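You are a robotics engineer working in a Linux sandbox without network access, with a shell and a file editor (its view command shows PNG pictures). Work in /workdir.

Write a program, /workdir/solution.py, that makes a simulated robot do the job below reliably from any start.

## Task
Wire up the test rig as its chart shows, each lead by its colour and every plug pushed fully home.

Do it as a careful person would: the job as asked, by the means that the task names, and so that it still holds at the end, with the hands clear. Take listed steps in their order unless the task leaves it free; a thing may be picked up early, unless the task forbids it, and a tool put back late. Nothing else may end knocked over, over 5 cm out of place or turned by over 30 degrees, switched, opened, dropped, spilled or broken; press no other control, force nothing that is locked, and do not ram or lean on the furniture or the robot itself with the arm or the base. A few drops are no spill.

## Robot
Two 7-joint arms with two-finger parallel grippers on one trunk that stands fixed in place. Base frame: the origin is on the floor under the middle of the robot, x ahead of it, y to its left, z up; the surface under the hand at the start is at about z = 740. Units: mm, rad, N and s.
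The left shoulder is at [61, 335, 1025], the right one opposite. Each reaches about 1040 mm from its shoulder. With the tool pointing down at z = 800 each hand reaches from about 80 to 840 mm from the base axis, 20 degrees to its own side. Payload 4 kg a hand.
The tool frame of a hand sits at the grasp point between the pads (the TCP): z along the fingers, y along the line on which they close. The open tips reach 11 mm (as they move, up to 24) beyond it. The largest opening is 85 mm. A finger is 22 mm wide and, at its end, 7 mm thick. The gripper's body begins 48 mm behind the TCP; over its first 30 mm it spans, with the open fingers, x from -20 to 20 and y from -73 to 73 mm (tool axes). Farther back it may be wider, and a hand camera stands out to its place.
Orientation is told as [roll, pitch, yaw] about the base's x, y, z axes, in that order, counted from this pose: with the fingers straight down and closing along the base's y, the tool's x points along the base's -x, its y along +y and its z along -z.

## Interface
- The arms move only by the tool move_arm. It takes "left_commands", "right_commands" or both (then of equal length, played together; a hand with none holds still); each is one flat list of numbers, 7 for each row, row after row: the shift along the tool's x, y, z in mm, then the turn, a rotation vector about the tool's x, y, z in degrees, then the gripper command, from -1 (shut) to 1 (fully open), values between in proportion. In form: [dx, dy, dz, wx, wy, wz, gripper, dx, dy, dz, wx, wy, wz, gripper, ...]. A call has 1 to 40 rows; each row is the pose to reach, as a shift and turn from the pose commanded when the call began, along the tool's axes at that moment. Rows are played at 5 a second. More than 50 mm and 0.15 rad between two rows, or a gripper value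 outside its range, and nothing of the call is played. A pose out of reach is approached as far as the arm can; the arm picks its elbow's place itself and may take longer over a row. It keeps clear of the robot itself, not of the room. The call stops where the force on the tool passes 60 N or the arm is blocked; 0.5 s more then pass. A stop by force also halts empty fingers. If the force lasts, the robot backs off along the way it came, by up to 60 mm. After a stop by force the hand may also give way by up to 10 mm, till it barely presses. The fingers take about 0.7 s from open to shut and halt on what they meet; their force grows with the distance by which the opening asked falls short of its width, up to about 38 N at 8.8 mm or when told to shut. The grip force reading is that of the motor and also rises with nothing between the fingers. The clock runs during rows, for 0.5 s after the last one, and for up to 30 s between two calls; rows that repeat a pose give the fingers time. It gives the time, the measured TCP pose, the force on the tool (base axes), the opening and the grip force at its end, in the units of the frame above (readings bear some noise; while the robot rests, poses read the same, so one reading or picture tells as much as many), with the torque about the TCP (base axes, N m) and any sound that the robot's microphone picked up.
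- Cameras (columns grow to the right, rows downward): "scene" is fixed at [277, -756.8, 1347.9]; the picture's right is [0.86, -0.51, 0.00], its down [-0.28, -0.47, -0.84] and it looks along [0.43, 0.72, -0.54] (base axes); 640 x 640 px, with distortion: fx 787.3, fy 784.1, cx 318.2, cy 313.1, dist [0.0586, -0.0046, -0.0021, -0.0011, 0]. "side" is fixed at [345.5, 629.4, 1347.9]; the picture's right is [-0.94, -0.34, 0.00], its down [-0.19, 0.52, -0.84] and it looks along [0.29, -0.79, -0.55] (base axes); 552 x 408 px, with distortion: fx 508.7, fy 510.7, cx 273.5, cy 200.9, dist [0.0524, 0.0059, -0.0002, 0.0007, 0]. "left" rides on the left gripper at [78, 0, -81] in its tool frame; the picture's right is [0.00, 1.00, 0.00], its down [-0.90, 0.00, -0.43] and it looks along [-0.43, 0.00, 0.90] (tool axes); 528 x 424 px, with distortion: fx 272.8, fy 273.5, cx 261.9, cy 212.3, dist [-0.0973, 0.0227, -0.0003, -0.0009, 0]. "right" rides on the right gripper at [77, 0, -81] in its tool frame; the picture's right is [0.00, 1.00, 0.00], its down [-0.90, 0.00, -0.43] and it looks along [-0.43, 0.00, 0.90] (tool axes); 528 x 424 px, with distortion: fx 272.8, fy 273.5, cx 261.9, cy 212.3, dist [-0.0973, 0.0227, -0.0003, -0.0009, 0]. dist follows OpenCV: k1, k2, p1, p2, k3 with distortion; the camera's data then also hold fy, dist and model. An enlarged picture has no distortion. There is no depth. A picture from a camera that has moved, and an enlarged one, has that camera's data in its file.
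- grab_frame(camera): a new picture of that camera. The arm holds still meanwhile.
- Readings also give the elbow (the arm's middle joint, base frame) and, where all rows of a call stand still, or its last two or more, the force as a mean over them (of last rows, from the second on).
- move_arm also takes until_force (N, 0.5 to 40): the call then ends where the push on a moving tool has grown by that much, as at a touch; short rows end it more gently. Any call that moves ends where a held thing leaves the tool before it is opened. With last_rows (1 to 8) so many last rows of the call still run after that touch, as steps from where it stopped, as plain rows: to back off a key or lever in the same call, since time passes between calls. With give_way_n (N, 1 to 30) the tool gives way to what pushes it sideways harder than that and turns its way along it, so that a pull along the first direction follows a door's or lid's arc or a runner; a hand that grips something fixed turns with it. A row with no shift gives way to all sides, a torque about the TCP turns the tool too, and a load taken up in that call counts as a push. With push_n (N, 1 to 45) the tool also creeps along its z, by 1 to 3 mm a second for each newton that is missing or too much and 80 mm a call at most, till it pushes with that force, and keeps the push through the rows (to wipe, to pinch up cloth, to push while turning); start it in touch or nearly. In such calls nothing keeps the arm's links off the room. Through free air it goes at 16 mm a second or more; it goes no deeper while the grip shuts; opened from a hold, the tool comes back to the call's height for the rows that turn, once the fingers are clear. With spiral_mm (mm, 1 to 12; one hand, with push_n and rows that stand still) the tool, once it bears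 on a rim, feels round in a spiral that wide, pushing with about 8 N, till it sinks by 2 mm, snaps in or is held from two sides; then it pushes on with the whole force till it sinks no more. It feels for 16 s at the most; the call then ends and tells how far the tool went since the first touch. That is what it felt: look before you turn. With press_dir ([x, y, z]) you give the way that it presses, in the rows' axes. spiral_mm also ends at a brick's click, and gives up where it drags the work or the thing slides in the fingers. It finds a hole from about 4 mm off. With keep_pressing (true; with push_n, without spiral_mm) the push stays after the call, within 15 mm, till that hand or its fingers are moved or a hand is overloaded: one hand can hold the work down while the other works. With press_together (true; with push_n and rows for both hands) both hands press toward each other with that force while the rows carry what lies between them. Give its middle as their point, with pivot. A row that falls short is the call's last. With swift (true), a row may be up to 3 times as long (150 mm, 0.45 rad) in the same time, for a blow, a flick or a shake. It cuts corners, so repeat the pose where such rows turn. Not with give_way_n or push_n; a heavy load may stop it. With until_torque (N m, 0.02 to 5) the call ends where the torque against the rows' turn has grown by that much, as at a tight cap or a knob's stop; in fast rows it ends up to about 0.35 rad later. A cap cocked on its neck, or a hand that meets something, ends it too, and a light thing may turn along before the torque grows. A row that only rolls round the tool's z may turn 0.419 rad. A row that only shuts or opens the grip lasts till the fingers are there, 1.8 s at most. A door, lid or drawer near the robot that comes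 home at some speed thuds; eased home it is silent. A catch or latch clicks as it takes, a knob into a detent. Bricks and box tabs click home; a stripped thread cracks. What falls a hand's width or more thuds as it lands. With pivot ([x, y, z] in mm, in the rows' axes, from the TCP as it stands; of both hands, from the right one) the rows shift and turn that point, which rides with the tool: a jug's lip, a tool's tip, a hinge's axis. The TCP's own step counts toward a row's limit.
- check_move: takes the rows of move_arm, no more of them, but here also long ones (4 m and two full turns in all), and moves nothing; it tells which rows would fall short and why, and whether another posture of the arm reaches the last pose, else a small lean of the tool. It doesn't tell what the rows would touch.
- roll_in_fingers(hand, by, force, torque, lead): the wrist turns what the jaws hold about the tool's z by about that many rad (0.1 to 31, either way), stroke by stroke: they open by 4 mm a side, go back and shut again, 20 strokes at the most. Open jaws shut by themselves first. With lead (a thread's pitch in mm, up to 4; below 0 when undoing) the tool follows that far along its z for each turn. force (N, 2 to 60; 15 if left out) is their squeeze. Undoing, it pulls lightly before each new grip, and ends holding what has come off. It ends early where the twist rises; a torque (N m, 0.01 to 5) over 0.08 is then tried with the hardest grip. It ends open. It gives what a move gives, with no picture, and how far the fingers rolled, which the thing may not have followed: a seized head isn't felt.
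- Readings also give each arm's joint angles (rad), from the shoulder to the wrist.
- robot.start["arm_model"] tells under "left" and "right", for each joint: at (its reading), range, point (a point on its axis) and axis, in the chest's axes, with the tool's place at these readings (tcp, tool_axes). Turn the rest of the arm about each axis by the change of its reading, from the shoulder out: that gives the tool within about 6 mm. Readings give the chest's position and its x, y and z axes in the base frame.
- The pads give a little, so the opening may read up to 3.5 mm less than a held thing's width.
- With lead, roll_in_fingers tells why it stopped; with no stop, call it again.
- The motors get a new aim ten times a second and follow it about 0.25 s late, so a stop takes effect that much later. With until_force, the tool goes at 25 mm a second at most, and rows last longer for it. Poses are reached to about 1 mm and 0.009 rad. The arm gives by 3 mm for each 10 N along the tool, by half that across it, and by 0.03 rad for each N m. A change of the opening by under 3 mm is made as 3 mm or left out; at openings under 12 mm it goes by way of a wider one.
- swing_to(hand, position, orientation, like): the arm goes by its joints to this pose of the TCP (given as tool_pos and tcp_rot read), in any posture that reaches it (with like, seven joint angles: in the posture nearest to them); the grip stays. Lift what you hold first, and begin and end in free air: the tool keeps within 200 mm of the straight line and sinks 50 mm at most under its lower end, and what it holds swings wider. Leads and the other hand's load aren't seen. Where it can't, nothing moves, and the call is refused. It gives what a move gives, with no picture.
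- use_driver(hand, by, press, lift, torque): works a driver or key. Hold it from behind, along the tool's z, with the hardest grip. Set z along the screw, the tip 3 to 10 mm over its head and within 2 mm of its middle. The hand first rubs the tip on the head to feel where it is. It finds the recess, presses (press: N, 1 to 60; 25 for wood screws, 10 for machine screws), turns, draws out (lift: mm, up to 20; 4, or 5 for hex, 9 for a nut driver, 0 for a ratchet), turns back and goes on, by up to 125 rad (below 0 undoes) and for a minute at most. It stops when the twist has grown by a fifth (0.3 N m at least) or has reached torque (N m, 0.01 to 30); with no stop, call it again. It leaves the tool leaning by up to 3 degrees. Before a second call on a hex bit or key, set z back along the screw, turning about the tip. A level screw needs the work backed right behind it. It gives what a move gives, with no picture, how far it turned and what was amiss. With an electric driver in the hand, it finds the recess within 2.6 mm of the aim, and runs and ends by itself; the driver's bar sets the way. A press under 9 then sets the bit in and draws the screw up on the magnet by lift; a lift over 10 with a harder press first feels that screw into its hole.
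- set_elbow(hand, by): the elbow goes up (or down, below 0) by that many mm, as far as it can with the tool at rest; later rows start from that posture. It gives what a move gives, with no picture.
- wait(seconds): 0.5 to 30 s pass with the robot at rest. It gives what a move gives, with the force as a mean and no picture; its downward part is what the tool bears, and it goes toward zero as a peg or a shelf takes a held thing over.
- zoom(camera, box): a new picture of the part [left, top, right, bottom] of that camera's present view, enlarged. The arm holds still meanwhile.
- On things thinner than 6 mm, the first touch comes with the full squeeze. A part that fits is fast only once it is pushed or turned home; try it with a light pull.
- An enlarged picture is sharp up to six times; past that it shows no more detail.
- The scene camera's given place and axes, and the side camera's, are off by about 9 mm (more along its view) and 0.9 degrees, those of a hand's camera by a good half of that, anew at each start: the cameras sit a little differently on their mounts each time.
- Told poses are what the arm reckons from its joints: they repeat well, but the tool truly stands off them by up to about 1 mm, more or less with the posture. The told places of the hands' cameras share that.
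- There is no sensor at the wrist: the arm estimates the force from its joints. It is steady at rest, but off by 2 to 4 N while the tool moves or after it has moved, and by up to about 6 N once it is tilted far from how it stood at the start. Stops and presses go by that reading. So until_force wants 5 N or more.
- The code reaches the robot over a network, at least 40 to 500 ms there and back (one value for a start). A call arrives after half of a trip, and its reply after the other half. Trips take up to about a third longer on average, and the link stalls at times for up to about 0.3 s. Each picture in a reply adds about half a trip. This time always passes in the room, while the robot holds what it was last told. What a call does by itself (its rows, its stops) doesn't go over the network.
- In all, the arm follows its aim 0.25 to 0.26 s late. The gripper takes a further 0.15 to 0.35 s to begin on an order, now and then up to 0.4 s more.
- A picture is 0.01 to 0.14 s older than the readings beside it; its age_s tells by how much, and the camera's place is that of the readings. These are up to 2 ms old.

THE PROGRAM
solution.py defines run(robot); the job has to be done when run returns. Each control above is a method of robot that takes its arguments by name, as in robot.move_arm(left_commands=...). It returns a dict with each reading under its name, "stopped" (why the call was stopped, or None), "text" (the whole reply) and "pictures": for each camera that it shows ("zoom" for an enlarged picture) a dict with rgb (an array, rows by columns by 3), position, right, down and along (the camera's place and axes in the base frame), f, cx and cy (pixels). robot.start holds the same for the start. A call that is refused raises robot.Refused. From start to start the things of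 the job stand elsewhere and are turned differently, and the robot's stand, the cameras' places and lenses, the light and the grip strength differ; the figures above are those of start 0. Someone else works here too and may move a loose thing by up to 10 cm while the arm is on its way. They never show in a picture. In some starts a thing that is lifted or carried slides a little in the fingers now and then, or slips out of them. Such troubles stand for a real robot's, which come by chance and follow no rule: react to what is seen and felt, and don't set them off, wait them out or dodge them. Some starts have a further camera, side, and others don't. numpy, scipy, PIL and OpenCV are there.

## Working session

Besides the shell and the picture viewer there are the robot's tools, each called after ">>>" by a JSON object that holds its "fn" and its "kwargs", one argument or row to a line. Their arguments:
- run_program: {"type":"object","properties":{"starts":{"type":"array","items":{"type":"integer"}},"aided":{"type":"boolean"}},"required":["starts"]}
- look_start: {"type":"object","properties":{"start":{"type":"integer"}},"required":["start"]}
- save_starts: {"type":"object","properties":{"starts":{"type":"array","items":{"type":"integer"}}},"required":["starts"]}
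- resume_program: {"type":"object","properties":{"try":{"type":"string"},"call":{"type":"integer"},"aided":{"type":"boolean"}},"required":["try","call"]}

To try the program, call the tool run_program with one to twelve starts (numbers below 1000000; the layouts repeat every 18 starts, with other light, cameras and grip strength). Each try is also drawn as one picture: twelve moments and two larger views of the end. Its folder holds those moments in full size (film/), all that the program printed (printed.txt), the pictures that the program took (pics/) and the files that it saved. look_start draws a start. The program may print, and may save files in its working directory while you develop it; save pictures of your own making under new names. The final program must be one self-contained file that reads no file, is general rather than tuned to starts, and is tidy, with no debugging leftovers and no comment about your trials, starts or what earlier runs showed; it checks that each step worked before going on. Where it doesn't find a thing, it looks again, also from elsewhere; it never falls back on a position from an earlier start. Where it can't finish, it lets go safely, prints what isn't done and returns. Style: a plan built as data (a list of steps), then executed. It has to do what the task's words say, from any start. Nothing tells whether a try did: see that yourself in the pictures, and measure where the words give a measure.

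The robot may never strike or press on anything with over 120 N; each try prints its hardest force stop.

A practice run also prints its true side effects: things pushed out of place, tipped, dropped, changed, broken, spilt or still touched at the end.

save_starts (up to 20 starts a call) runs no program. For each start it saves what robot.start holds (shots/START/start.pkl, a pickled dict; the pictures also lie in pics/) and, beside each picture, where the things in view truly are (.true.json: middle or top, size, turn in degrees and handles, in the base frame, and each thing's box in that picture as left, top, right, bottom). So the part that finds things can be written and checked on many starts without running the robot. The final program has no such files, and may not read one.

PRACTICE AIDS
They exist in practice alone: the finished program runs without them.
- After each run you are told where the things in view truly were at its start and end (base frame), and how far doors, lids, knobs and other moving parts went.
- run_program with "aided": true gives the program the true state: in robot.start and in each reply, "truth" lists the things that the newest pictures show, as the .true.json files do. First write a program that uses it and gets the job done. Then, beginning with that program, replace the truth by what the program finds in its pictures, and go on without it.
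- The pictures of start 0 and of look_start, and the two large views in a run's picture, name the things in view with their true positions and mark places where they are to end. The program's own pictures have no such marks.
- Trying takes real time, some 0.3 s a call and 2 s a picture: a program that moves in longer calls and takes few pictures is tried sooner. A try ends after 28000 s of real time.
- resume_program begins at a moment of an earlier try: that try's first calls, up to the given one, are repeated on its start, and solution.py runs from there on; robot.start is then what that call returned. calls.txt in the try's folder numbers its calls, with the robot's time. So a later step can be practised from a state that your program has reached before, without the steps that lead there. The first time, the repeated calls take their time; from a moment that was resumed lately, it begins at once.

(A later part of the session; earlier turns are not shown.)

>>> {"fn": "run_program", "kwargs": {
  "starts": [4,6,8,9,10,11,15,17],
  "aided": true
}}

```text
start 4: the program ran to its end; ended at 830 s after 645 calls; force stops 0; side effects: none; picture: runs/018_start4/film.png
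truly, at the start (base frame, mm): blue lead middle [796.0, -353.0, 743.0]; blue plug middle [761.0, -284.0, 745.0], turned 11.0 degrees; blue plug middle [802.0, -275.0, 745.0], turned 12.0 degrees; yellow lead middle [662.0, -299.0, 743.0]; yellow plug middle [643.0, -223.0, 745.0], turned -1.0 degrees; yellow plug middle [685.0, -224.0, 745.0], turned -1.0 degrees; orange lead middle [481.0, -280.0, 743.0]; orange plug middle [511.0, -207.0, 745.0], turned -38.0 degrees; orange plug middle [544.0, -233.0, 745.0], turned -38.0 degrees; green lead middle [713.0, 288.0, 742.0]; green plug middle [696.0, 216.0, 743.0], turned 3.0 degrees; green plug middle [737.0, 219.0, 743.0], turned 3.0 degrees; purple lead middle [523.0, 283.0, 742.0]; purple plug middle [521.0, 209.0, 743.0], turned 15.0 degrees; purple plug middle [562.0, 220.0, 743.0], turned 15.0 degrees; motor heatsink middle [560.0, 500.0, 749.0], turned -90.0 degrees
truly, at the end (base frame, mm): blue lead middle [694.0, -81.0, 880.0]; blue plug middle [693.0, -134.0, 824.0], turned 8.0 degrees; blue plug middle [693.0, -45.0, 793.0], turned 58.0 degrees; yellow lead middle [665.0, -81.0, 880.0]; yellow plug middle [665.0, -133.0, 824.0], turned 10.0 degrees; yellow plug middle [665.0, -45.0, 793.0], turned 55.0 degrees; orange lead middle [642.0, -82.0, 881.0]; orange plug middle [637.0, -134.0, 823.0], turned 89.0 degrees; orange plug middle [637.0, -45.0, 793.0], turned 52.0 degrees; green lead middle [673.0, 95.0, 855.0]; green plug middle [705.0, 123.0, 808.0], turned -89.0 degrees; green plug middle [630.0, 106.0, 778.0], turned -90.0 degrees; purple lead middle [661.0, 58.0, 844.0]; purple plug middle [630.0, 77.0, 778.0], turned -90.0 degrees; purple plug middle [643.0, 9.0, 794.0], turned -90.0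 degrees; motor heatsink middle [560.0, 500.0, 749.0], turned -90.0 degrees
                                                                                                                                                                                                                                                                                                                                                                                                                                                                                                                                                                                                                                                                                                                                                                                                                                                                                                                                                                                                                                                                                                                                                                                                                                                                                                                                                                                                                                                                                                                                                                                                                                                                                                                                                                                                                                                                                                                                                                                                                                                                                                                                                                          
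SETBACKS
  8
  64s takesecond: FAULT blue left
  283s pluginR: FAULT orange right
  397s pluginR: FAULT purple left
  499s takefirst: FAULT green left
  583s pickup: the green lead is not in sight
  617s takefirst: no green plug hangs in sight
  668s takefirst: the green plug hangs where it can't be taken
  748s measureplugs: a green plug has slipped from the fingers
HOME [2, 2, 2, 2, 2] lag [0.8 1.3 3.8]

start 6: the program ran to its end; ended at 675 s after 501 calls; force stops 0; side effects: none; picture: runs/018_start6/film.png
truly, at the start (base frame, mm): blue lead middle [769.0, -263.0, 743.0]; blue plug middle [757.0, -186.0, 745.0], turned -6.0 degrees; blue plug middle [799.0, -191.0, 745.0], turned -6.0 degrees; yellow lead middle [628.0, -254.0, 743.0]; yellow plug middle [640.0, -177.0, 745.0], turned -24.0 degrees; yellow plug middle [679.0, -194.0, 745.0], turned -24.0 degrees; orange lead middle [564.0, -244.0, 743.0]; orange plug middle [559.0, -166.0, 745.0], turned -12.0 degrees; orange plug middle [601.0, -174.0, 745.0], turned -12.0 degrees; green lead middle [696.0, 313.0, 742.0]; green plug middle [691.0, 239.0, 743.0], turned 13.0 degrees; green plug middle [732.0, 248.0, 743.0], turned 13.0 degrees; purple lead middle [527.0, 261.0, 742.0]; purple plug middle [514.0, 188.0, 743.0], turned 6.0 degrees; purple plug middle [556.0, 193.0, 743.0], turned 6.0 degrees
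truly, at the end (base frame, mm): blue lead middle [696.0, -32.0, 881.0]; blue plug middle [693.0, -84.0, 824.0], turned 73.0 degrees; blue plug middle [693.0, 5.0, 794.0], turned 58.0 degrees; yellow lead middle [665.0, -32.0, 880.0]; yellow plug middle [665.0, -84.0, 824.0], turned 9.0 degrees; yellow plug middle [665.0, 5.0, 793.0], turned 58.0 degrees; orange lead middle [635.0, -33.0, 877.0]; orange plug middle [637.0, -84.0, 824.0], turned 0.0 degrees; orange plug middle [637.0, 5.0, 793.0], turned 56.0 degrees; green lead middle [603.0, -26.0, 774.0]; green plug middle [652.0, 85.0, 788.0], turned -50.0 degrees; green plug middle [632.0, -131.0, 755.0], turned -111.0 degrees; purple lead middle [662.0, 99.0, 846.0]; purple plug middle [630.0, 126.0, 778.0], turned -90.0 degrees; purple plug middle [643.0, 59.0, 794.0], turned -91.0 degrees; rear wing middle [650.0, 555.0, 751.0], turned 0.0 degrees
                                                                                                                                                                                                                                                                                                                                                                                                                                                                                                                                                                                                                                                                                                                                                                                                                                                                                                                                                                                                                                                                                                                                                                                                                                                                                                                                                                                                                                                                                                                                       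                                                                                                                                                                                                                                                                                                                                                                                                                                                                                                                                                                                           
SETBACKS
  16
  75s measureplugs: FAULT blue right
  268s takesecond: FAULT orange left
  351s pickup: FAULT purple left
  541s pluginR: FAULT green right
  547s takestock: stopped in row 9 (right hand): the arm was blocked (hand on something 
  550s laydown: the right hand fell short of its aim
  561s laydown: the left hand fell short of its aim
  592s pickup: the green lead lies where it can't be gripped
HOME [2, 2, 2, 2, 0] lag [0.7 1.3 8.2]

start 8: the program ran to its end; ended at 961 s after 763 calls; force stops 0; side effects: none; picture: runs/018_start8/film.png
truly, at the start (base frame, mm): blue lead middle [774.0, -252.0, 743.0]; blue plug middle [776.0, -174.0, 745.0], turned -17.0 degrees; blue plug middle [816.0, -187.0, 745.0], turned -17.0 degrees; yellow lead middle [585.0, -266.0, 743.0]; yellow plug middle [567.0, -190.0, 745.0], turned -2.0 degrees; yellow plug middle [609.0, -191.0, 745.0], turned -2.0 degrees; orange lead middle [432.0, -184.0, 743.0]; orange plug middle [430.0, -106.0, 745.0], turned -14.0 degrees; orange plug middle [471.0, -116.0, 745.0], turned -14.0 degrees; green lead middle [653.0, 336.0, 742.0]; green plug middle [632.0, 265.0, 743.0], turned 0.0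 degrees; green plug middle [674.0, 265.0, 743.0], turned 0.0 degrees; purple lead middle [464.0, 288.0, 742.0]; purple plug middle [429.0, 222.0, 743.0], turned -12.0 degrees; purple plug middle [470.0, 214.0, 743.0], turned -12.0 degrees
truly, at the end (base frame, mm): blue lead middle [521.0, -32.0, 752.0]; blue plug middle [449.0, -48.0, 745.0], turned -61.0 degrees; blue plug middle [454.0, -68.0, 745.0], turned -79.0 degrees; yellow lead middle [616.0, -32.0, 880.0]; yellow plug middle [615.0, -84.0, 824.0], turned 19.0 degrees; yellow plug middle [615.0, 5.0, 793.0], turned 57.0 degrees; orange lead middle [592.0, -32.0, 881.0]; orange plug middle [587.0, -84.0, 824.0], turned 72.0 degrees; orange plug middle [587.0, 5.0, 794.0], turned 53.0 degrees; green lead middle [626.0, 131.0, 839.0]; green plug middle [655.0, 172.0, 808.0], turned -90.0 degrees; green plug middle [580.0, 156.0, 778.0], turned -89.0 degrees; purple lead middle [620.0, 105.0, 837.0]; purple plug middle [580.0, 126.0, 778.0], turned -91.0 degrees; purple plug middle [593.0, 59.0, 794.0], turned -91.0 degrees; motor heatsink middle [510.0, 550.0, 749.0], turned -90.0 degrees
                                                                                                                                                                                                                                                                                                                                                                                                                                                                                                                                                                                                                                                                                                                                                                                                                                                                                                                                                                                                                                                                                                                                                                                                                                                                          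                                                                                                                                                                                                                                                                                                                                                                                                                                                                                                                                                                                                                                                                                                                                                                                                                                                                  
SETBACKS
  15
  46s takefirst: FAULT blue right
  99s takesecond: no blue plug hangs in sight
  104s takesecond: the blue plug hangs where it can't be taken
  110s takesecond: the blue plug hangs where it can't be taken
  181s pickup: the blue lead is not in sight
  227s pickup: the blue lead is not in sight
  275s pickup: the blue lead is not in sight
  329s pickup: the blue lead is not in sight
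HOME [0, 2, 2, 2, 2] lag [0.8 1.4 3.6]

start 9: the program ran to its end; ended at 873 s after 698 calls; force stops 0; side effects: rig purple a on the floor; rig purple b on the floor; picture: runs/018_start9/film.png
truly, at the start (base frame, mm): blue lead middle [718.0, -366.0, 743.0]; blue plug middle [726.0, -288.0, 745.0], turned -21.0 degrees; blue plug middle [765.0, -303.0, 745.0], turned -21.0 degrees; yellow lead middle [630.0, -346.0, 743.0]; yellow plug middle [629.0, -268.0, 745.0], turned -15.0 degrees; yellow plug middle [670.0, -279.0, 745.0], turned -15.0 degrees; orange lead middle [502.0, -293.0, 743.0]; orange plug middle [497.0, -214.0, 745.0], turned -12.0 degrees; orange plug middle [539.0, -223.0, 745.0], turned -12.0 degrees; green lead middle [737.0, 298.0, 742.0]; green plug middle [735.0, 224.0, 743.0], turned 15.0 degrees; green plug middle [775.0, 234.0, 743.0], turned 15.0 degrees; purple lead middle [513.0, 203.0, 742.0]; purple plug middle [530.0, 131.0, 743.0], turned 29.0 degrees; purple plug middle [567.0, 151.0, 743.0], turned 29.0 degrees
truly, at the end (base frame, mm): blue lead middle [696.0, -81.0, 880.0]; blue plug middle [693.0, -134.0, 824.0], turned 22.0 degrees; blue plug middle [693.0, -45.0, 793.0], turned 57.0 degrees; yellow lead middle [668.0, -78.0, 880.0]; yellow plug middle [665.0, -45.0, 794.0], turned -129.0 degrees; yellow plug middle [665.0, -134.0, 824.0], turned -179.0 degrees; orange lead middle [639.0, -81.0, 880.0]; orange plug middle [637.0, -134.0, 824.0], turned 3.0 degrees; orange plug middle [637.0, -45.0, 793.0], turned 54.0 degrees; green lead middle [682.0, 88.0, 845.0]; green plug middle [705.0, 122.0, 808.0], turned -91.0 degrees; green plug middle [630.0, 106.0, 778.0], turned -90.0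 degrees; purple lead middle [707.0, -1074.0, 3.0]; purple plug middle [744.0, -1194.0, 4.0], turned 31.0 degrees; purple plug middle [743.0, -973.0, 4.0], turned 99.0 degrees; motor heatsink middle [560.0, 500.0, 749.0], turned -90.0 degrees
                                                                                                                                                                                                                                                                                                                                                                                                                                                                                                                                                                                                                                                                                                                                                                                                                                                                                                                                                                                                                                                                                                                                                                                                                                                                                                                                                                                                                                                                                                                                                                                                                                                                                                                                                                                                                                                                                                                                                                                                                                                                                                        
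SETBACKS
  21
  153s takesecond: FAULT yellow left
  166s laydown: the left hand fell short of its aim
  180s laydown: the left hand fell short of its aim
  194s laydown: the left hand fell short of its aim
  218s pickup: the fingers met something over the yellow cord
  283s pluginR: the yellow plug can't be made out over motor B
  292s measureplugs: the yellow plug sits badly in the right hand
  513s pluginR: FAULT purple right
HOME [2, 2, 2, 0, 2] lag [ 0.8  1.5 11.8]

start 10: the program ran to its end; ended at 745 s after 694 calls; force stops 0; side effects: none; picture: runs/018_start10/film.png
truly, at the start (base frame, mm): blue lead middle [771.0, -268.0, 743.0]; blue plug middle [793.0, -193.0, 745.0], turned -32.0 degrees; blue plug middle [829.0, -215.0, 745.0], turned -32.0 degrees; yellow lead middle [627.0, -291.0, 743.0]; yellow plug middle [657.0, -219.0, 745.0], turned -38.0 degrees; yellow plug middle [690.0, -244.0, 745.0], turned -38.0 degrees; orange lead middle [529.0, -167.0, 743.0]; orange plug middle [471.0, -115.0, 745.0], turned 32.0 degrees; orange plug middle [506.0, -92.0, 745.0], turned 32.0 degrees; green lead middle [659.0, 289.0, 742.0]; green plug middle [687.0, 220.0, 743.0], turned 39.0 degrees; green plug middle [719.0, 247.0, 743.0], turned 39.0 degrees; purple lead middle [524.0, 201.0, 742.0]; purple plug middle [527.0, 127.0, 743.0], turned 18.0 degrees; purple plug middle [566.0, 140.0, 743.0], turned 18.0 degrees; motor heatsink middle [560.0, 550.0, 749.0], turned -90.0 degrees
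truly, at the end (base frame, mm): blue lead middle [697.0, -31.0, 881.0]; blue plug middle [693.0, -84.0, 824.0], turned 89.0 degrees; blue plug middle [693.0, 5.0, 794.0], turned 58.0 degrees; yellow lead middle [666.0, -32.0, 880.0]; yellow plug middle [665.0, -84.0, 823.0], turned 17.0 degrees; yellow plug middle [665.0, 5.0, 794.0], turned 57.0 degrees; orange lead middle [632.0, -30.0, 878.0]; orange plug middle [637.0, -84.0, 823.0], turned -26.0 degrees; orange plug middle [637.0, 5.0, 794.0], turned 24.0 degrees; green lead middle [695.0, 164.0, 817.0]; green plug middle [705.0, 172.0, 808.0], turned -91.0 degrees; green plug middle [630.0, 156.0, 778.0], turned 90.0 degrees; purple lead middle [667.0, 106.0, 839.0]; purple plug middle [630.0, 126.0, 778.0], turned -89.0 degrees; purple plug middle [643.0, 59.0, 794.0], turned -91.0 degrees; motor heatsink middle [560.0, 550.0, 749.0], turned -90.0 degrees
                                                                                                                                                                                                                                                                                                                                                                                                                                                                                                                                                                                                                                                                                                                                                                                                                                                                                                                                                                                                                                                                                                                                                                                                                                                                                                                                                                                                                                                                                                                              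                                                                                                                                                                                                                                                                                                                                                                                                                                                                                                                                                                                                                                                                                                                                                          
SETBACKS
  6
  67s pluginR: FAULT blue right
  212s takefirst: FAULT orange right
  285s pickup: the orange lead is not in sight
  451s pluginL: FAULT purple left
  570s measureplugs: FAULT green right
  602s takesecond: the fingers did not get the green plug
HOME [2, 2, 2, 2, 2] lag [0.8 1.4 2.2]

start 11: the program ran to its end; ended at 733 s after 581 calls; force stops 0; side effects: none; picture: runs/018_start11/film.png
truly, at the start (base frame, mm): blue lead middle [857.0, -343.0, 743.0]; blue plug middle [800.0, -290.0, 745.0], turned 32.0 degrees; blue plug middle [835.0, -268.0, 745.0], turned 32.0 degrees; yellow lead middle [734.0, -408.0, 743.0]; yellow plug middle [704.0, -336.0, 745.0], turned 7.0 degrees; yellow plug middle [745.0, -331.0, 745.0], turned 8.0 degrees; orange lead middle [512.0, -333.0, 743.0]; orange plug middle [483.0, -260.0, 745.0], turned 6.0 degrees; orange plug middle [524.0, -256.0, 745.0], turned 6.0 degrees; green lead middle [749.0, 248.0, 742.0]; green plug middle [743.0, 174.0, 743.0], turned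 12.0 degrees; green plug middle [784.0, 183.0, 743.0], turned 12.0 degrees; purple lead middle [596.0, 192.0, 742.0]; purple plug middle [622.0, 123.0, 743.0], turned 36.0 degrees; purple plug middle [655.0, 147.0, 743.0], turned 36.0 degrees
truly, at the end (base frame, mm): blue lead middle [743.0, -131.0, 880.0]; blue plug middle [743.0, -184.0, 824.0], turned 7.0 degrees; blue plug middle [743.0, -95.0, 793.0], turned 58.0 degrees; yellow lead middle [718.0, -133.0, 881.0]; yellow plug middle [715.0, -184.0, 823.0], turned 66.0 degrees; yellow plug middle [715.0, -95.0, 794.0], turned 58.0 degrees; orange lead middle [689.0, -132.0, 880.0]; orange plug middle [687.0, -184.0, 823.0], turned 7.0 degrees; orange plug middle [687.0, -95.0, 794.0], turned 57.0 degrees; green lead middle [726.0, 39.0, 851.0]; green plug middle [755.0, 72.0, 808.0], turned -89.0 degrees; green plug middle [680.0, 56.0, 778.0], turned -91.0 degrees; purple lead middle [717.0, -11.0, 818.0]; purple plug middle [693.0, -41.0, 794.0], turned 91.0 degrees; purple plug middle [680.0, 26.0, 778.0], turned 90.0 degrees; motor heatsink middle [610.0, 450.0, 749.0], turned -90.0 degrees
                                                                                                                                                                                                                                                                                                                                                                                                                                                                                                                                                                                                                                                                                                                                                                                                                                                                                                                                                                                                                                                                                                                                                                                                                                                                     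                                                                                                                                                                                                                                                                                                                                                                                                                                                                                                                                                                                                                                                                                                                                                                                                                                                                                                                                                                                                            
SETBACKS
  5
  161s measureplugs: FAULT yellow right
  320s pickup: stopped in row 3 (left hand): the held thing left the tool; the comman
  386s takefirst: the fingers did not get the purple plug
  466s takesecond: FAULT purple right
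  608s pickup: FAULT green left
HOME [2, 2, 2, 2, 2] lag [0.8 1.6 3.5]

start 15: the program ran to its end; ended at 723 s after 598 calls; force stops 0; side effects: none; picture: runs/018_start15/film.png
truly, at the start (base frame, mm): blue lead middle [749.0, -351.0, 743.0]; blue plug middle [721.0, -278.0, 745.0], turned 5.0 degrees; blue plug middle [763.0, -274.0, 745.0], turned 5.0 degrees; yellow lead middle [629.0, -308.0, 743.0]; yellow plug middle [639.0, -231.0, 745.0], turned -23.0 degrees; yellow plug middle [677.0, -247.0, 745.0], turned -22.0 degrees; orange lead middle [484.0, -258.0, 743.0]; orange plug middle [480.0, -180.0, 745.0], turned -13.0 degrees; orange plug middle [521.0, -189.0, 745.0], turned -13.0 degrees; green lead middle [750.0, 272.0, 742.0]; green plug middle [724.0, 203.0, 743.0], turned -4.0 degrees; green plug middle [766.0, 200.0, 743.0], turned -4.0 degrees; purple lead middle [587.0, 307.0, 742.0]; purple plug middle [547.0, 244.0, 743.0], turned -16.0 degrees; purple plug middle [588.0, 232.0, 743.0], turned -16.0 degrees
truly, at the end (base frame, mm): blue lead middle [695.0, -81.0, 880.0]; blue plug middle [693.0, -134.0, 824.0], turned 17.0 degrees; blue plug middle [693.0, -45.0, 793.0], turned 57.0 degrees; yellow lead middle [668.0, -82.0, 881.0]; yellow plug middle [665.0, -134.0, 824.0], turned 86.0 degrees; yellow plug middle [665.0, -45.0, 793.0], turned 56.0 degrees; orange lead middle [639.0, -82.0, 880.0]; orange plug middle [637.0, -134.0, 823.0], turned 8.0 degrees; orange plug middle [637.0, -45.0, 794.0], turned 54.0 degrees; green lead middle [684.0, 87.0, 840.0]; green plug middle [705.0, 122.0, 808.0], turned -89.0 degrees; green plug middle [630.0, 106.0, 778.0], turned -88.0 degrees; purple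 lead middle [641.0, 34.0, 791.0]; purple plug middle [630.0, 76.0, 778.0], turned 92.0 degrees; purple plug middle [643.0, 9.0, 794.0], turned 90.0 degrees; motor heatsink middle [560.0, 500.0, 749.0], turned -90.0 degrees
                                                                                                                                                                                                                                                                                                                                                                                                                                                                                                                                                                                                                                                                                                                                                                                                                                                                                                                                                                                                                                                                                                                                                                                                                                                                                                                                                                                                                                                                                                                                                                                                                                                                                                                                                                                                                                                                                                                                                                                                                                                                                                                                                                                                                                                                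                                  
SETBACKS
  5
  177s pluginR: FAULT yellow right
  336s takefirst: FAULT purple left
  392s pickup: the purple lead is not in sight
  419s pickup: stopped in row 3 (left hand): the held thing left the tool; the comman
  632s pluginL: FAULT green left
HOME [2, 2, 2, 2, 2] lag [0.8 1.3 2.8]

start 17: the program ran to its end; ended at 554 s after 474 calls; force stops 0; side effects: none; picture: runs/018_start17/film.png
truly, at the start (base frame, mm): blue lead middle [721.0, -294.0, 743.0]; blue plug middle [694.0, -221.0, 745.0], turned 5.0 degrees; blue plug middle [735.0, -217.0, 745.0], turned 5.0 degrees; yellow lead middle [579.0, -260.0, 743.0]; yellow plug middle [588.0, -182.0, 745.0], turned -22.0 degrees; yellow plug middle [627.0, -198.0, 745.0], turned -22.0 degrees; orange lead middle [417.0, -235.0, 743.0]; orange plug middle [443.0, -161.0, 745.0], turned -35.0 degrees; orange plug middle [478.0, -185.0, 745.0], turned -35.0 degrees; green lead middle [637.0, 304.0, 742.0]; green plug middle [614.0, 234.0, 743.0], turned -1.0 degrees; green plug middle [656.0, 233.0, 743.0], turned -1.0 degrees; purple lead middle [512.0, 327.0, 742.0]; purple plug middle [510.0, 253.0, 743.0], turned 14.0 degrees; purple plug middle [551.0, 264.0, 743.0], turned 14.0 degrees
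truly, at the end (base frame, mm): blue lead middle [644.0, -31.0, 880.0]; blue plug middle [643.0, -84.0, 824.0], turned 17.0 degrees; blue plug middle [643.0, 5.0, 794.0], turned 56.0 degrees; yellow lead middle [615.0, -31.0, 880.0]; yellow plug middle [615.0, -84.0, 823.0], turned -6.0 degrees; yellow plug middle [615.0, 5.0, 793.0], turned 53.0 degrees; orange lead middle [587.0, -31.0, 880.0]; orange plug middle [587.0, -84.0, 824.0], turned 7.0 degrees; orange plug middle [587.0, 5.0, 794.0], turned 56.0 degrees; green lead middle [626.0, 141.0, 851.0]; green plug middle [655.0, 173.0, 808.0], turned -90.0 degrees; green plug middle [580.0, 156.0, 778.0], turned -89.0 degrees; purple lead middle [625.0, 99.0, 810.0]; purple plug middle [580.0, 126.0, 778.0], turned -91.0 degrees; purple plug middle [593.0, 59.0, 794.0], turned 89.0 degrees; motor heatsink middle [510.0, 550.0, 749.0], turned -90.0 degrees
                                                                                                                                                                                                                                                                                                                                                                                                                                                                                                                                                                                                                                                                                                                                                                                                                                                                                                                                                                                                                                                                                                                                                                                                                                                                                                                                                                                                                                                                                                                                 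                                                                                                                                                                                                                                                                                                                                                                                                                                                                                                                                                                                                                                                                                                                                                                                                   
SETBACKS
  5
  145s takesecond: FAULT yellow left
  343s pluginR: FAULT purple right
  359s takesecond: no purple plug hangs in sight
  368s takesecond: no purple plug hangs in sight
  482s pluginR: FAULT green left
HOME [2, 2, 2, 2, 2] lag [0.8 1.2 2.2]
```

```bash
cd /workdir; cat > dev/lg.sh <<'E'
#!/bin/sh
# lg.sh run pattern count
f=/workdir/runs/$1/log.txt; [ -f $f ] || f=/workdir/runs/$1/printed.txt
awk "/$2/{f=1} f" $f | grep -v "^\s*$" | grep -v "margins\|ring \|tip \|standing\|elbow\|pressed\|as much as was asked" | sed "s/array//g; s/  */ /g; s/'//g" | cut -c1-${4:-260} | head -$3; echo ======
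E
chmod +x dev/lg.sh; dev/lg.sh 018_start9 "FAULT yellow" 40; dev/lg.sh 018_start9 "FAULT purple" 30
```

```text
setback: FAULT yellow left
[153 s c113 p31] take_stock [] w 3.1 26.5
[153 s c113 p31] lay_down yellow [] w 3.1 26.5
 MOVE the left hand fell short of its aim _fmove 1827 [(left, ([ -3.5, -1. , -10.7]), 435, ([-0.1, 1.2, -1.3, 1.9, 1.5, 1.2, 1.3]))]
setback: the left hand fell short of its aim
[166 s c119 p32] take_stock [] w 3.1 26.5
[167 s c120 p32] lay_down yellow [] w 3.1 26.5
 MOVE the left hand fell short of its aim _fmove 1827 [(left, ([-3.6, -4.5, -9.3]), 487, ([ 0.1, 1.1, -1.2, 1.7, 1.4, 1.2, 1.4]))]
setback: the left hand fell short of its aim
[180 s c126 p33] take_stock [] w 3.1 26.5
[181 s c127 p33] lay_down yellow [] w 3.1 26.5
 MOVE the left hand fell short of its aim _fmove 1827 [(left, ([ -1.7, -0.2, -11.7]), 511, ([ 0.2, 1.1, -1.2, 1.6, 1.4, 1.2, 1.3]))]
setback: the left hand fell short of its aim
[194 s c133 p34] take_stock [] w 3.1 26.5
[195 s c134 p34] lay_down yellow [] w 3.1 26.5
 grip left 26.0 -> 26.5 corner [469.7 -47.2 784.8]
[198 s c136 p34] pick_up yellow [] w 26.5 26.5
 line 296 z [744. 747. 748. 751. 755. 759. 757. 752. 748. 747.] grips [(15, r, -42, 9), (21, r, -29, 15), (24, l, -42, 9)]
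 cord shift [ 0.5 -0.5 0. ] at [587.5 -46. 756.1]
setback: the fingers met something over the yellow cord
[218 s c148 p39] take_stock [] w 23.1 23.1
 grip right 26.0 -> 26.5 corner [596.3 -36.6 759.7]
[224 s c151 p39] pick_up yellow [] w 23.1 26.5
 line 283 z [748. 748. 748. 752. 757. 758. 755. 749. 748. 748.] grips [(21, r, -32, 18), (26, r, -32, 18), (28, r, -19, 24)]
 cord shift [ 0.5 -0.5 0. ] at [586.7 -45. 755.9]
 grip right 0 -> 3.1 corner [594.3 -34.8 752.5]
[248 s c165 p43] take_first yellow [] w 23.1 3.1
 p44 plugs [(([ -7.7, -53.4, 38.6]), tilt, ([-2.3, -7.1, 56.5]), yaw -3, err, ([-0.9, 2.5, 2.1])), (([-0.8, -8.1, 5.4]), tilt, ([-1. , 7.2, 56.5]), yaw 5, err, ([-1.6, 1.8, 2.8]))] true 
 choice tool z [ 49.3 -60.6 -62.5] yaw -45
 p45 plugs [(([-0.7, 0.1, -0.3]), tilt, ([ 1.7, 7.1, 56.5]), yaw 5, err, ([-1.9, 2.1, 2.5]))] true 
 choice tool z [ 47.8 -59.6 -64.5] yaw -45
 grip left 0 -> 10.5 corner [ 549.3 -4.1 1022.7]
 grip right 26.0 -> 26.5 corner [ 543.1 -8.7 1149.3]
[261 s c174 p45] take_second yellow [] w 10.5 26.5
 p46 plugs [(([ 33.6, 2.6, -28.3]), tilt, ([-26.1, 1.8, 50.7]), yaw 0, err, ([26.7, 0.5, -8.4])), (([44.2, -8.3, 56.4]), tilt, ([-11.1, -2.5, 55.9]), yaw -12, err, ([-0.6, -0.8, 0.8]))] true 
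 choice tool z [ 47.5 82.1 -31.6] yaw 62
 p47 plugs [(([-20. , 14.1, 10.9]), tilt, ([-25.5, 22.2, 45.9]), yaw 12, err, ([ 1.2, -0.9, 2. ]))] true 
 choice tool z [ 45.5 82.5 -33.5] yaw 63
 p48 plugs [(([ 0.6, -0.3, -0.2]), tilt, ([-22.7, 26.1, 45.3]), yaw 14, err, ([ 1.6, -1.3, 1.8]))] true 
 choice tool z [ 45.7 83.1 -31.9] yaw 63
======
setback: FAULT purple right
[513 s c383 p97] take_stock [] w 11.2 1.7
 grip right 26.0 -> 26.5 corner [645.7 11.4 834.7]
 ! c386 [stopped in row 8 (left hand): the held thing left the tool; the commanded pose is now the measured one]
 MOVE stopped in row 8 (left hand): the held thing left the tool; the commanded pose is now the measured one _fmove 1827 [(right, ([-18.8, -55.9, 11.6]), 434, ([-0.6, 1.1, -2. , 1.9, 1.5, 1.6, 1.8]))]
setback: stopped in row 8 (left hand): the held thing left the tool; the commanded pose is now the measured one
[518 s c386 p97] take_stock [] w 0.0 26.5
[518 s c386 p97] lay_down purple [] w 0.0 26.5
 ! c387 [heard: thud, thud]
 grip left 26.0 -> 25.8 corner [476.8 70.4 759.9]
[534 s c394 p98] pick_up purple [] w 25.8 26.5
setback: the purple lead is not in sight
[546 s c405 p105] take_stock [] w 22.8 23.5
[546 s c405 p105] pick_up purple [] w 22.8 23.5
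setback: the purple lead is not in sight
[568 s c422 p115] take_stock [] w 22.8 23.5
[568 s c422 p115] pick_up purple [] w 22.8 23.5
setback: the purple lead is not in sight
[583 s c435 p123] take_stock [] w 22.8 23.5
[583 s c435 p123] pick_up purple [] w 22.8 23.5
setback: the purple lead is not in sight
[600 s c450 p132] take_stock [] w 22.8 23.5
[600 s c450 p132] pick_up purple [] w 22.8 23.5
setback: the purple lead is not in sight
[621 s c467 p142] take_stock [] w 22.8 23.5
[621 s c467 p142] pick_up purple [] w 22.8 23.5
setback: the purple lead is not in sight
[636 s c480 p150] take_stock [] w 22.8 23.5
[636 s c480 p150] pick_up purple [] w 22.8 23.5
setback: the purple lead is not in sight
======
```

```bash
cd /workdir; dev/lg.sh 018_start6 "FAULT green" 26; dev/lg.sh 018_start8 "FAULT blue" 42
```

```text
setback: FAULT green right
[541 s c386 p91] take_stock [] w 11.2 1.9
 grip right 26.0 -> 25.9 corner [631.1 156.5 819.2]
 ! c389 [heard: thud, stopped in row 9 (right hand): the arm was blocked (hand on something outside); the commanded pose is now the measured one]
 MOVE stopped in row 9 (right hand): the arm was blocked (hand on something outside); the commanded pose is now the measured one _fmove 1827 [(right, ([ -35.5, -265.3, 35.6]), 434, ([ 0. , 1.1, -1.7, 1.8, 1.7, 1.6, 1.5]))]
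setback: stopped in row 9 (right hand): the arm was blocked (hand on something outside); the commanded pose is now the measured one
[547 s c389 p91] take_stock [] w 0.0 25.9
[547 s c389 p91] lay_down green [] w 0.0 25.9
 MOVE the right hand fell short of its aim _fmove 1827 [(right, ([ 0.1, -6. , 2.2]), 552, ([-0.5, 1. , -1.8, 1.4, 1. , 1.8, 2.1]))]
setback: the right hand fell short of its aim
[550 s c391 p91] take_stock [] w 0.0 25.9
[550 s c391 p91] lay_down green [] w 0.0 25.9
 MOVE the left hand fell short of its aim _fmove 1827 [(left, ([4.8, 6.5, 0.1]), 548, ([ 0.2, 0.8, -1.1, 1.5, 1. , 1.3, 1.7]))]
setback: the left hand fell short of its aim
[561 s c396 p92] take_stock [] w 0.0 25.9
[561 s c396 p92] lay_down green [] w 0.0 25.9
 grip left 26.0 -> 25.9 corner [474.4 69.7 760.2]
[576 s c404 p93] pick_up green [] w 25.9 25.9
 line 276 z [756. 756. 758. 762. 769. 779. 786. 790. 790. 790.] grips []
setback: the green lead lies where it cant be gripped
[592 s c414 p98] take_stock [] w 22.7 22.7
[592 s c414 p98] pick_up green [] w 22.7 22.7
 line 277 z [756. 756. 758. 762. 769. 779. 787. 790. 791. 790.] grips []
setback: the green lead lies where it cant be gripped
[602 s c420 p101] take_stock [] w 22.7 22.7
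[602 s c420 p101] pick_up green [] w 22.7 22.7
======
setback: FAULT blue right
[46 s c34 p14] take_stock [] w 24.5 0.0
[46 s c34 p14] lay_down blue [] w 24.5 0.0
 grip right 26.0 -> 26.0 corner [ 445.2 -104.7 760.1]
[59 s c41 p15] pick_up blue [] w 24.5 26.0
 line 334 z [742. 742. 742. 742. 742. 742. 742. 742. 742. 742. 742. 742.] grips [(1, l, 27, 8), (6, l, 27, 8), (7, l, 12, 2)]
 cord shift [0. 0. 0.] at [410.8 34.8 742. ]
 grip left 0 -> 3.1 corner [403.1 47.5 740.5]
[78 s c52 p17] take_first blue [] w 3.1 22.9
 p18 plugs [(([-4.2, 7.9, -4.3]), tilt, ([-5.5, 7. , 56.3]), yaw 8, err, ([ 0.9, -1.3, 1.1])), (([ 26. , -24.3, 22.4]), tilt, ([-6.5, 9.4, 55.8]), yaw 3, err, ([ 2.8, -0.7, 0.7]))] true 
 choice tool z [ 65.5 52.5 -54.4] yaw 45
 p19 plugs [(([-2.6, 1.2, 1.2]), tilt, ([-6. , 11.3, 55.5]), yaw -4, err, ([-0.3, -0.2, 2. ]))] true 
 choice tool z [ 66.6 54.4 -51.1] yaw 45
 grip right 0 -> 9.9 corner [ 586.5 0.3 1040.5]
 grip left 26.0 -> 26.4 corner [ 541.3 2.2 1141.9]
[91 s c61 p19] take_second blue [] w 26.4 9.9
 p20 plugs [(([31.5, -2. , 44. ]), tilt, ([-12.3, -7.6, 55.1]), yaw 14, err, ([-1.2, 0.3, 1.4]))] true 
 p21 plugs [(([35. , -2.3, 43.5]), tilt, ([-11.5, -7.1, 55.4]), yaw -8, err, ([2.4, 0.1, 1.8]))] true 
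 p22 plugs [(([33.9, -1.9, 43.9]), tilt, ([-8.9, -7.5, 55.8]), yaw -20, err, ([1.5, 0.5, 2.3]))] true 
setback: no blue plug hangs in sight
[99 s c68 p22] take_stock [] w 26.4 9.9
[99 s c68 p22] take_second blue [] w 26.4 9.9
 p23 plugs [(([31.6, -1.6, 43.2]), tilt, ([-11.8, -8. , 55.2]), yaw -7, err, ([-0.2, 0.1, 2.5]))] true 
 p24 plugs [(([28. , -1.3, 43.4]), tilt, ([-12.6, -6.7, 55.2]), yaw 0, err, ([-3.9, 0.5, 2.7])), (([-62.7, 2.6, -47.3]), tilt, ([-25.9, -5.1, 50.5]), yaw 11, err, ([-96. , 4.6, -88.4]))] true 
setback: the blue plug hangs where it cant be taken
[104 s c73 p24] take_stock [] w 26.4 9.9
[104 s c73 p24] take_second blue [] w 26.4 9.9
 p25 plugs [(([31.4, -1. , 43.2]), tilt, ([-12.3, -8.4, 55. ]), yaw 13, err, ([-0.5, 0.6, 1.5]))] true 
 p26 plugs [(([23.5, -0.4, 44.4]), tilt, ([-13.8, -7.1, 54.8]), yaw -11, err, ([-8.5, 1.4, 2.7])), (([-60. , 2.9, -49.1]), tilt, ([-25.2, -5.4, 50.9]), yaw 0, err, ([-93.1, 4.8, -91.2]))] true 
setback: the blue plug hangs where it cant be taken
[110 s c78 p26] take_stock [] w 26.4 9.9
[110 s c78 p26] lay_down blue [] w 26.4 9.9
 grip right 26.0 -> 26.0 corner [446.6 -65.2 760.7]
[125 s c85 p27] pick_up blue [] w 26.4 26.0
setback: the blue lead is not in sight
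[181 s c126 p49] take_stock [] w 23.2 23.2
[181 s c126 p49] pick_up blue [] w 23.2 23.2
setback: the blue lead is not in sight
[227 s c160 p67] take_stock [] w 23.2 22.9
[227 s c160 p67] pick_up blue [] w 23.2 22.9
setback: the blue lead is not in sight
[275 s c195 p86] take_stock [] w 23.2 22.9
======
```

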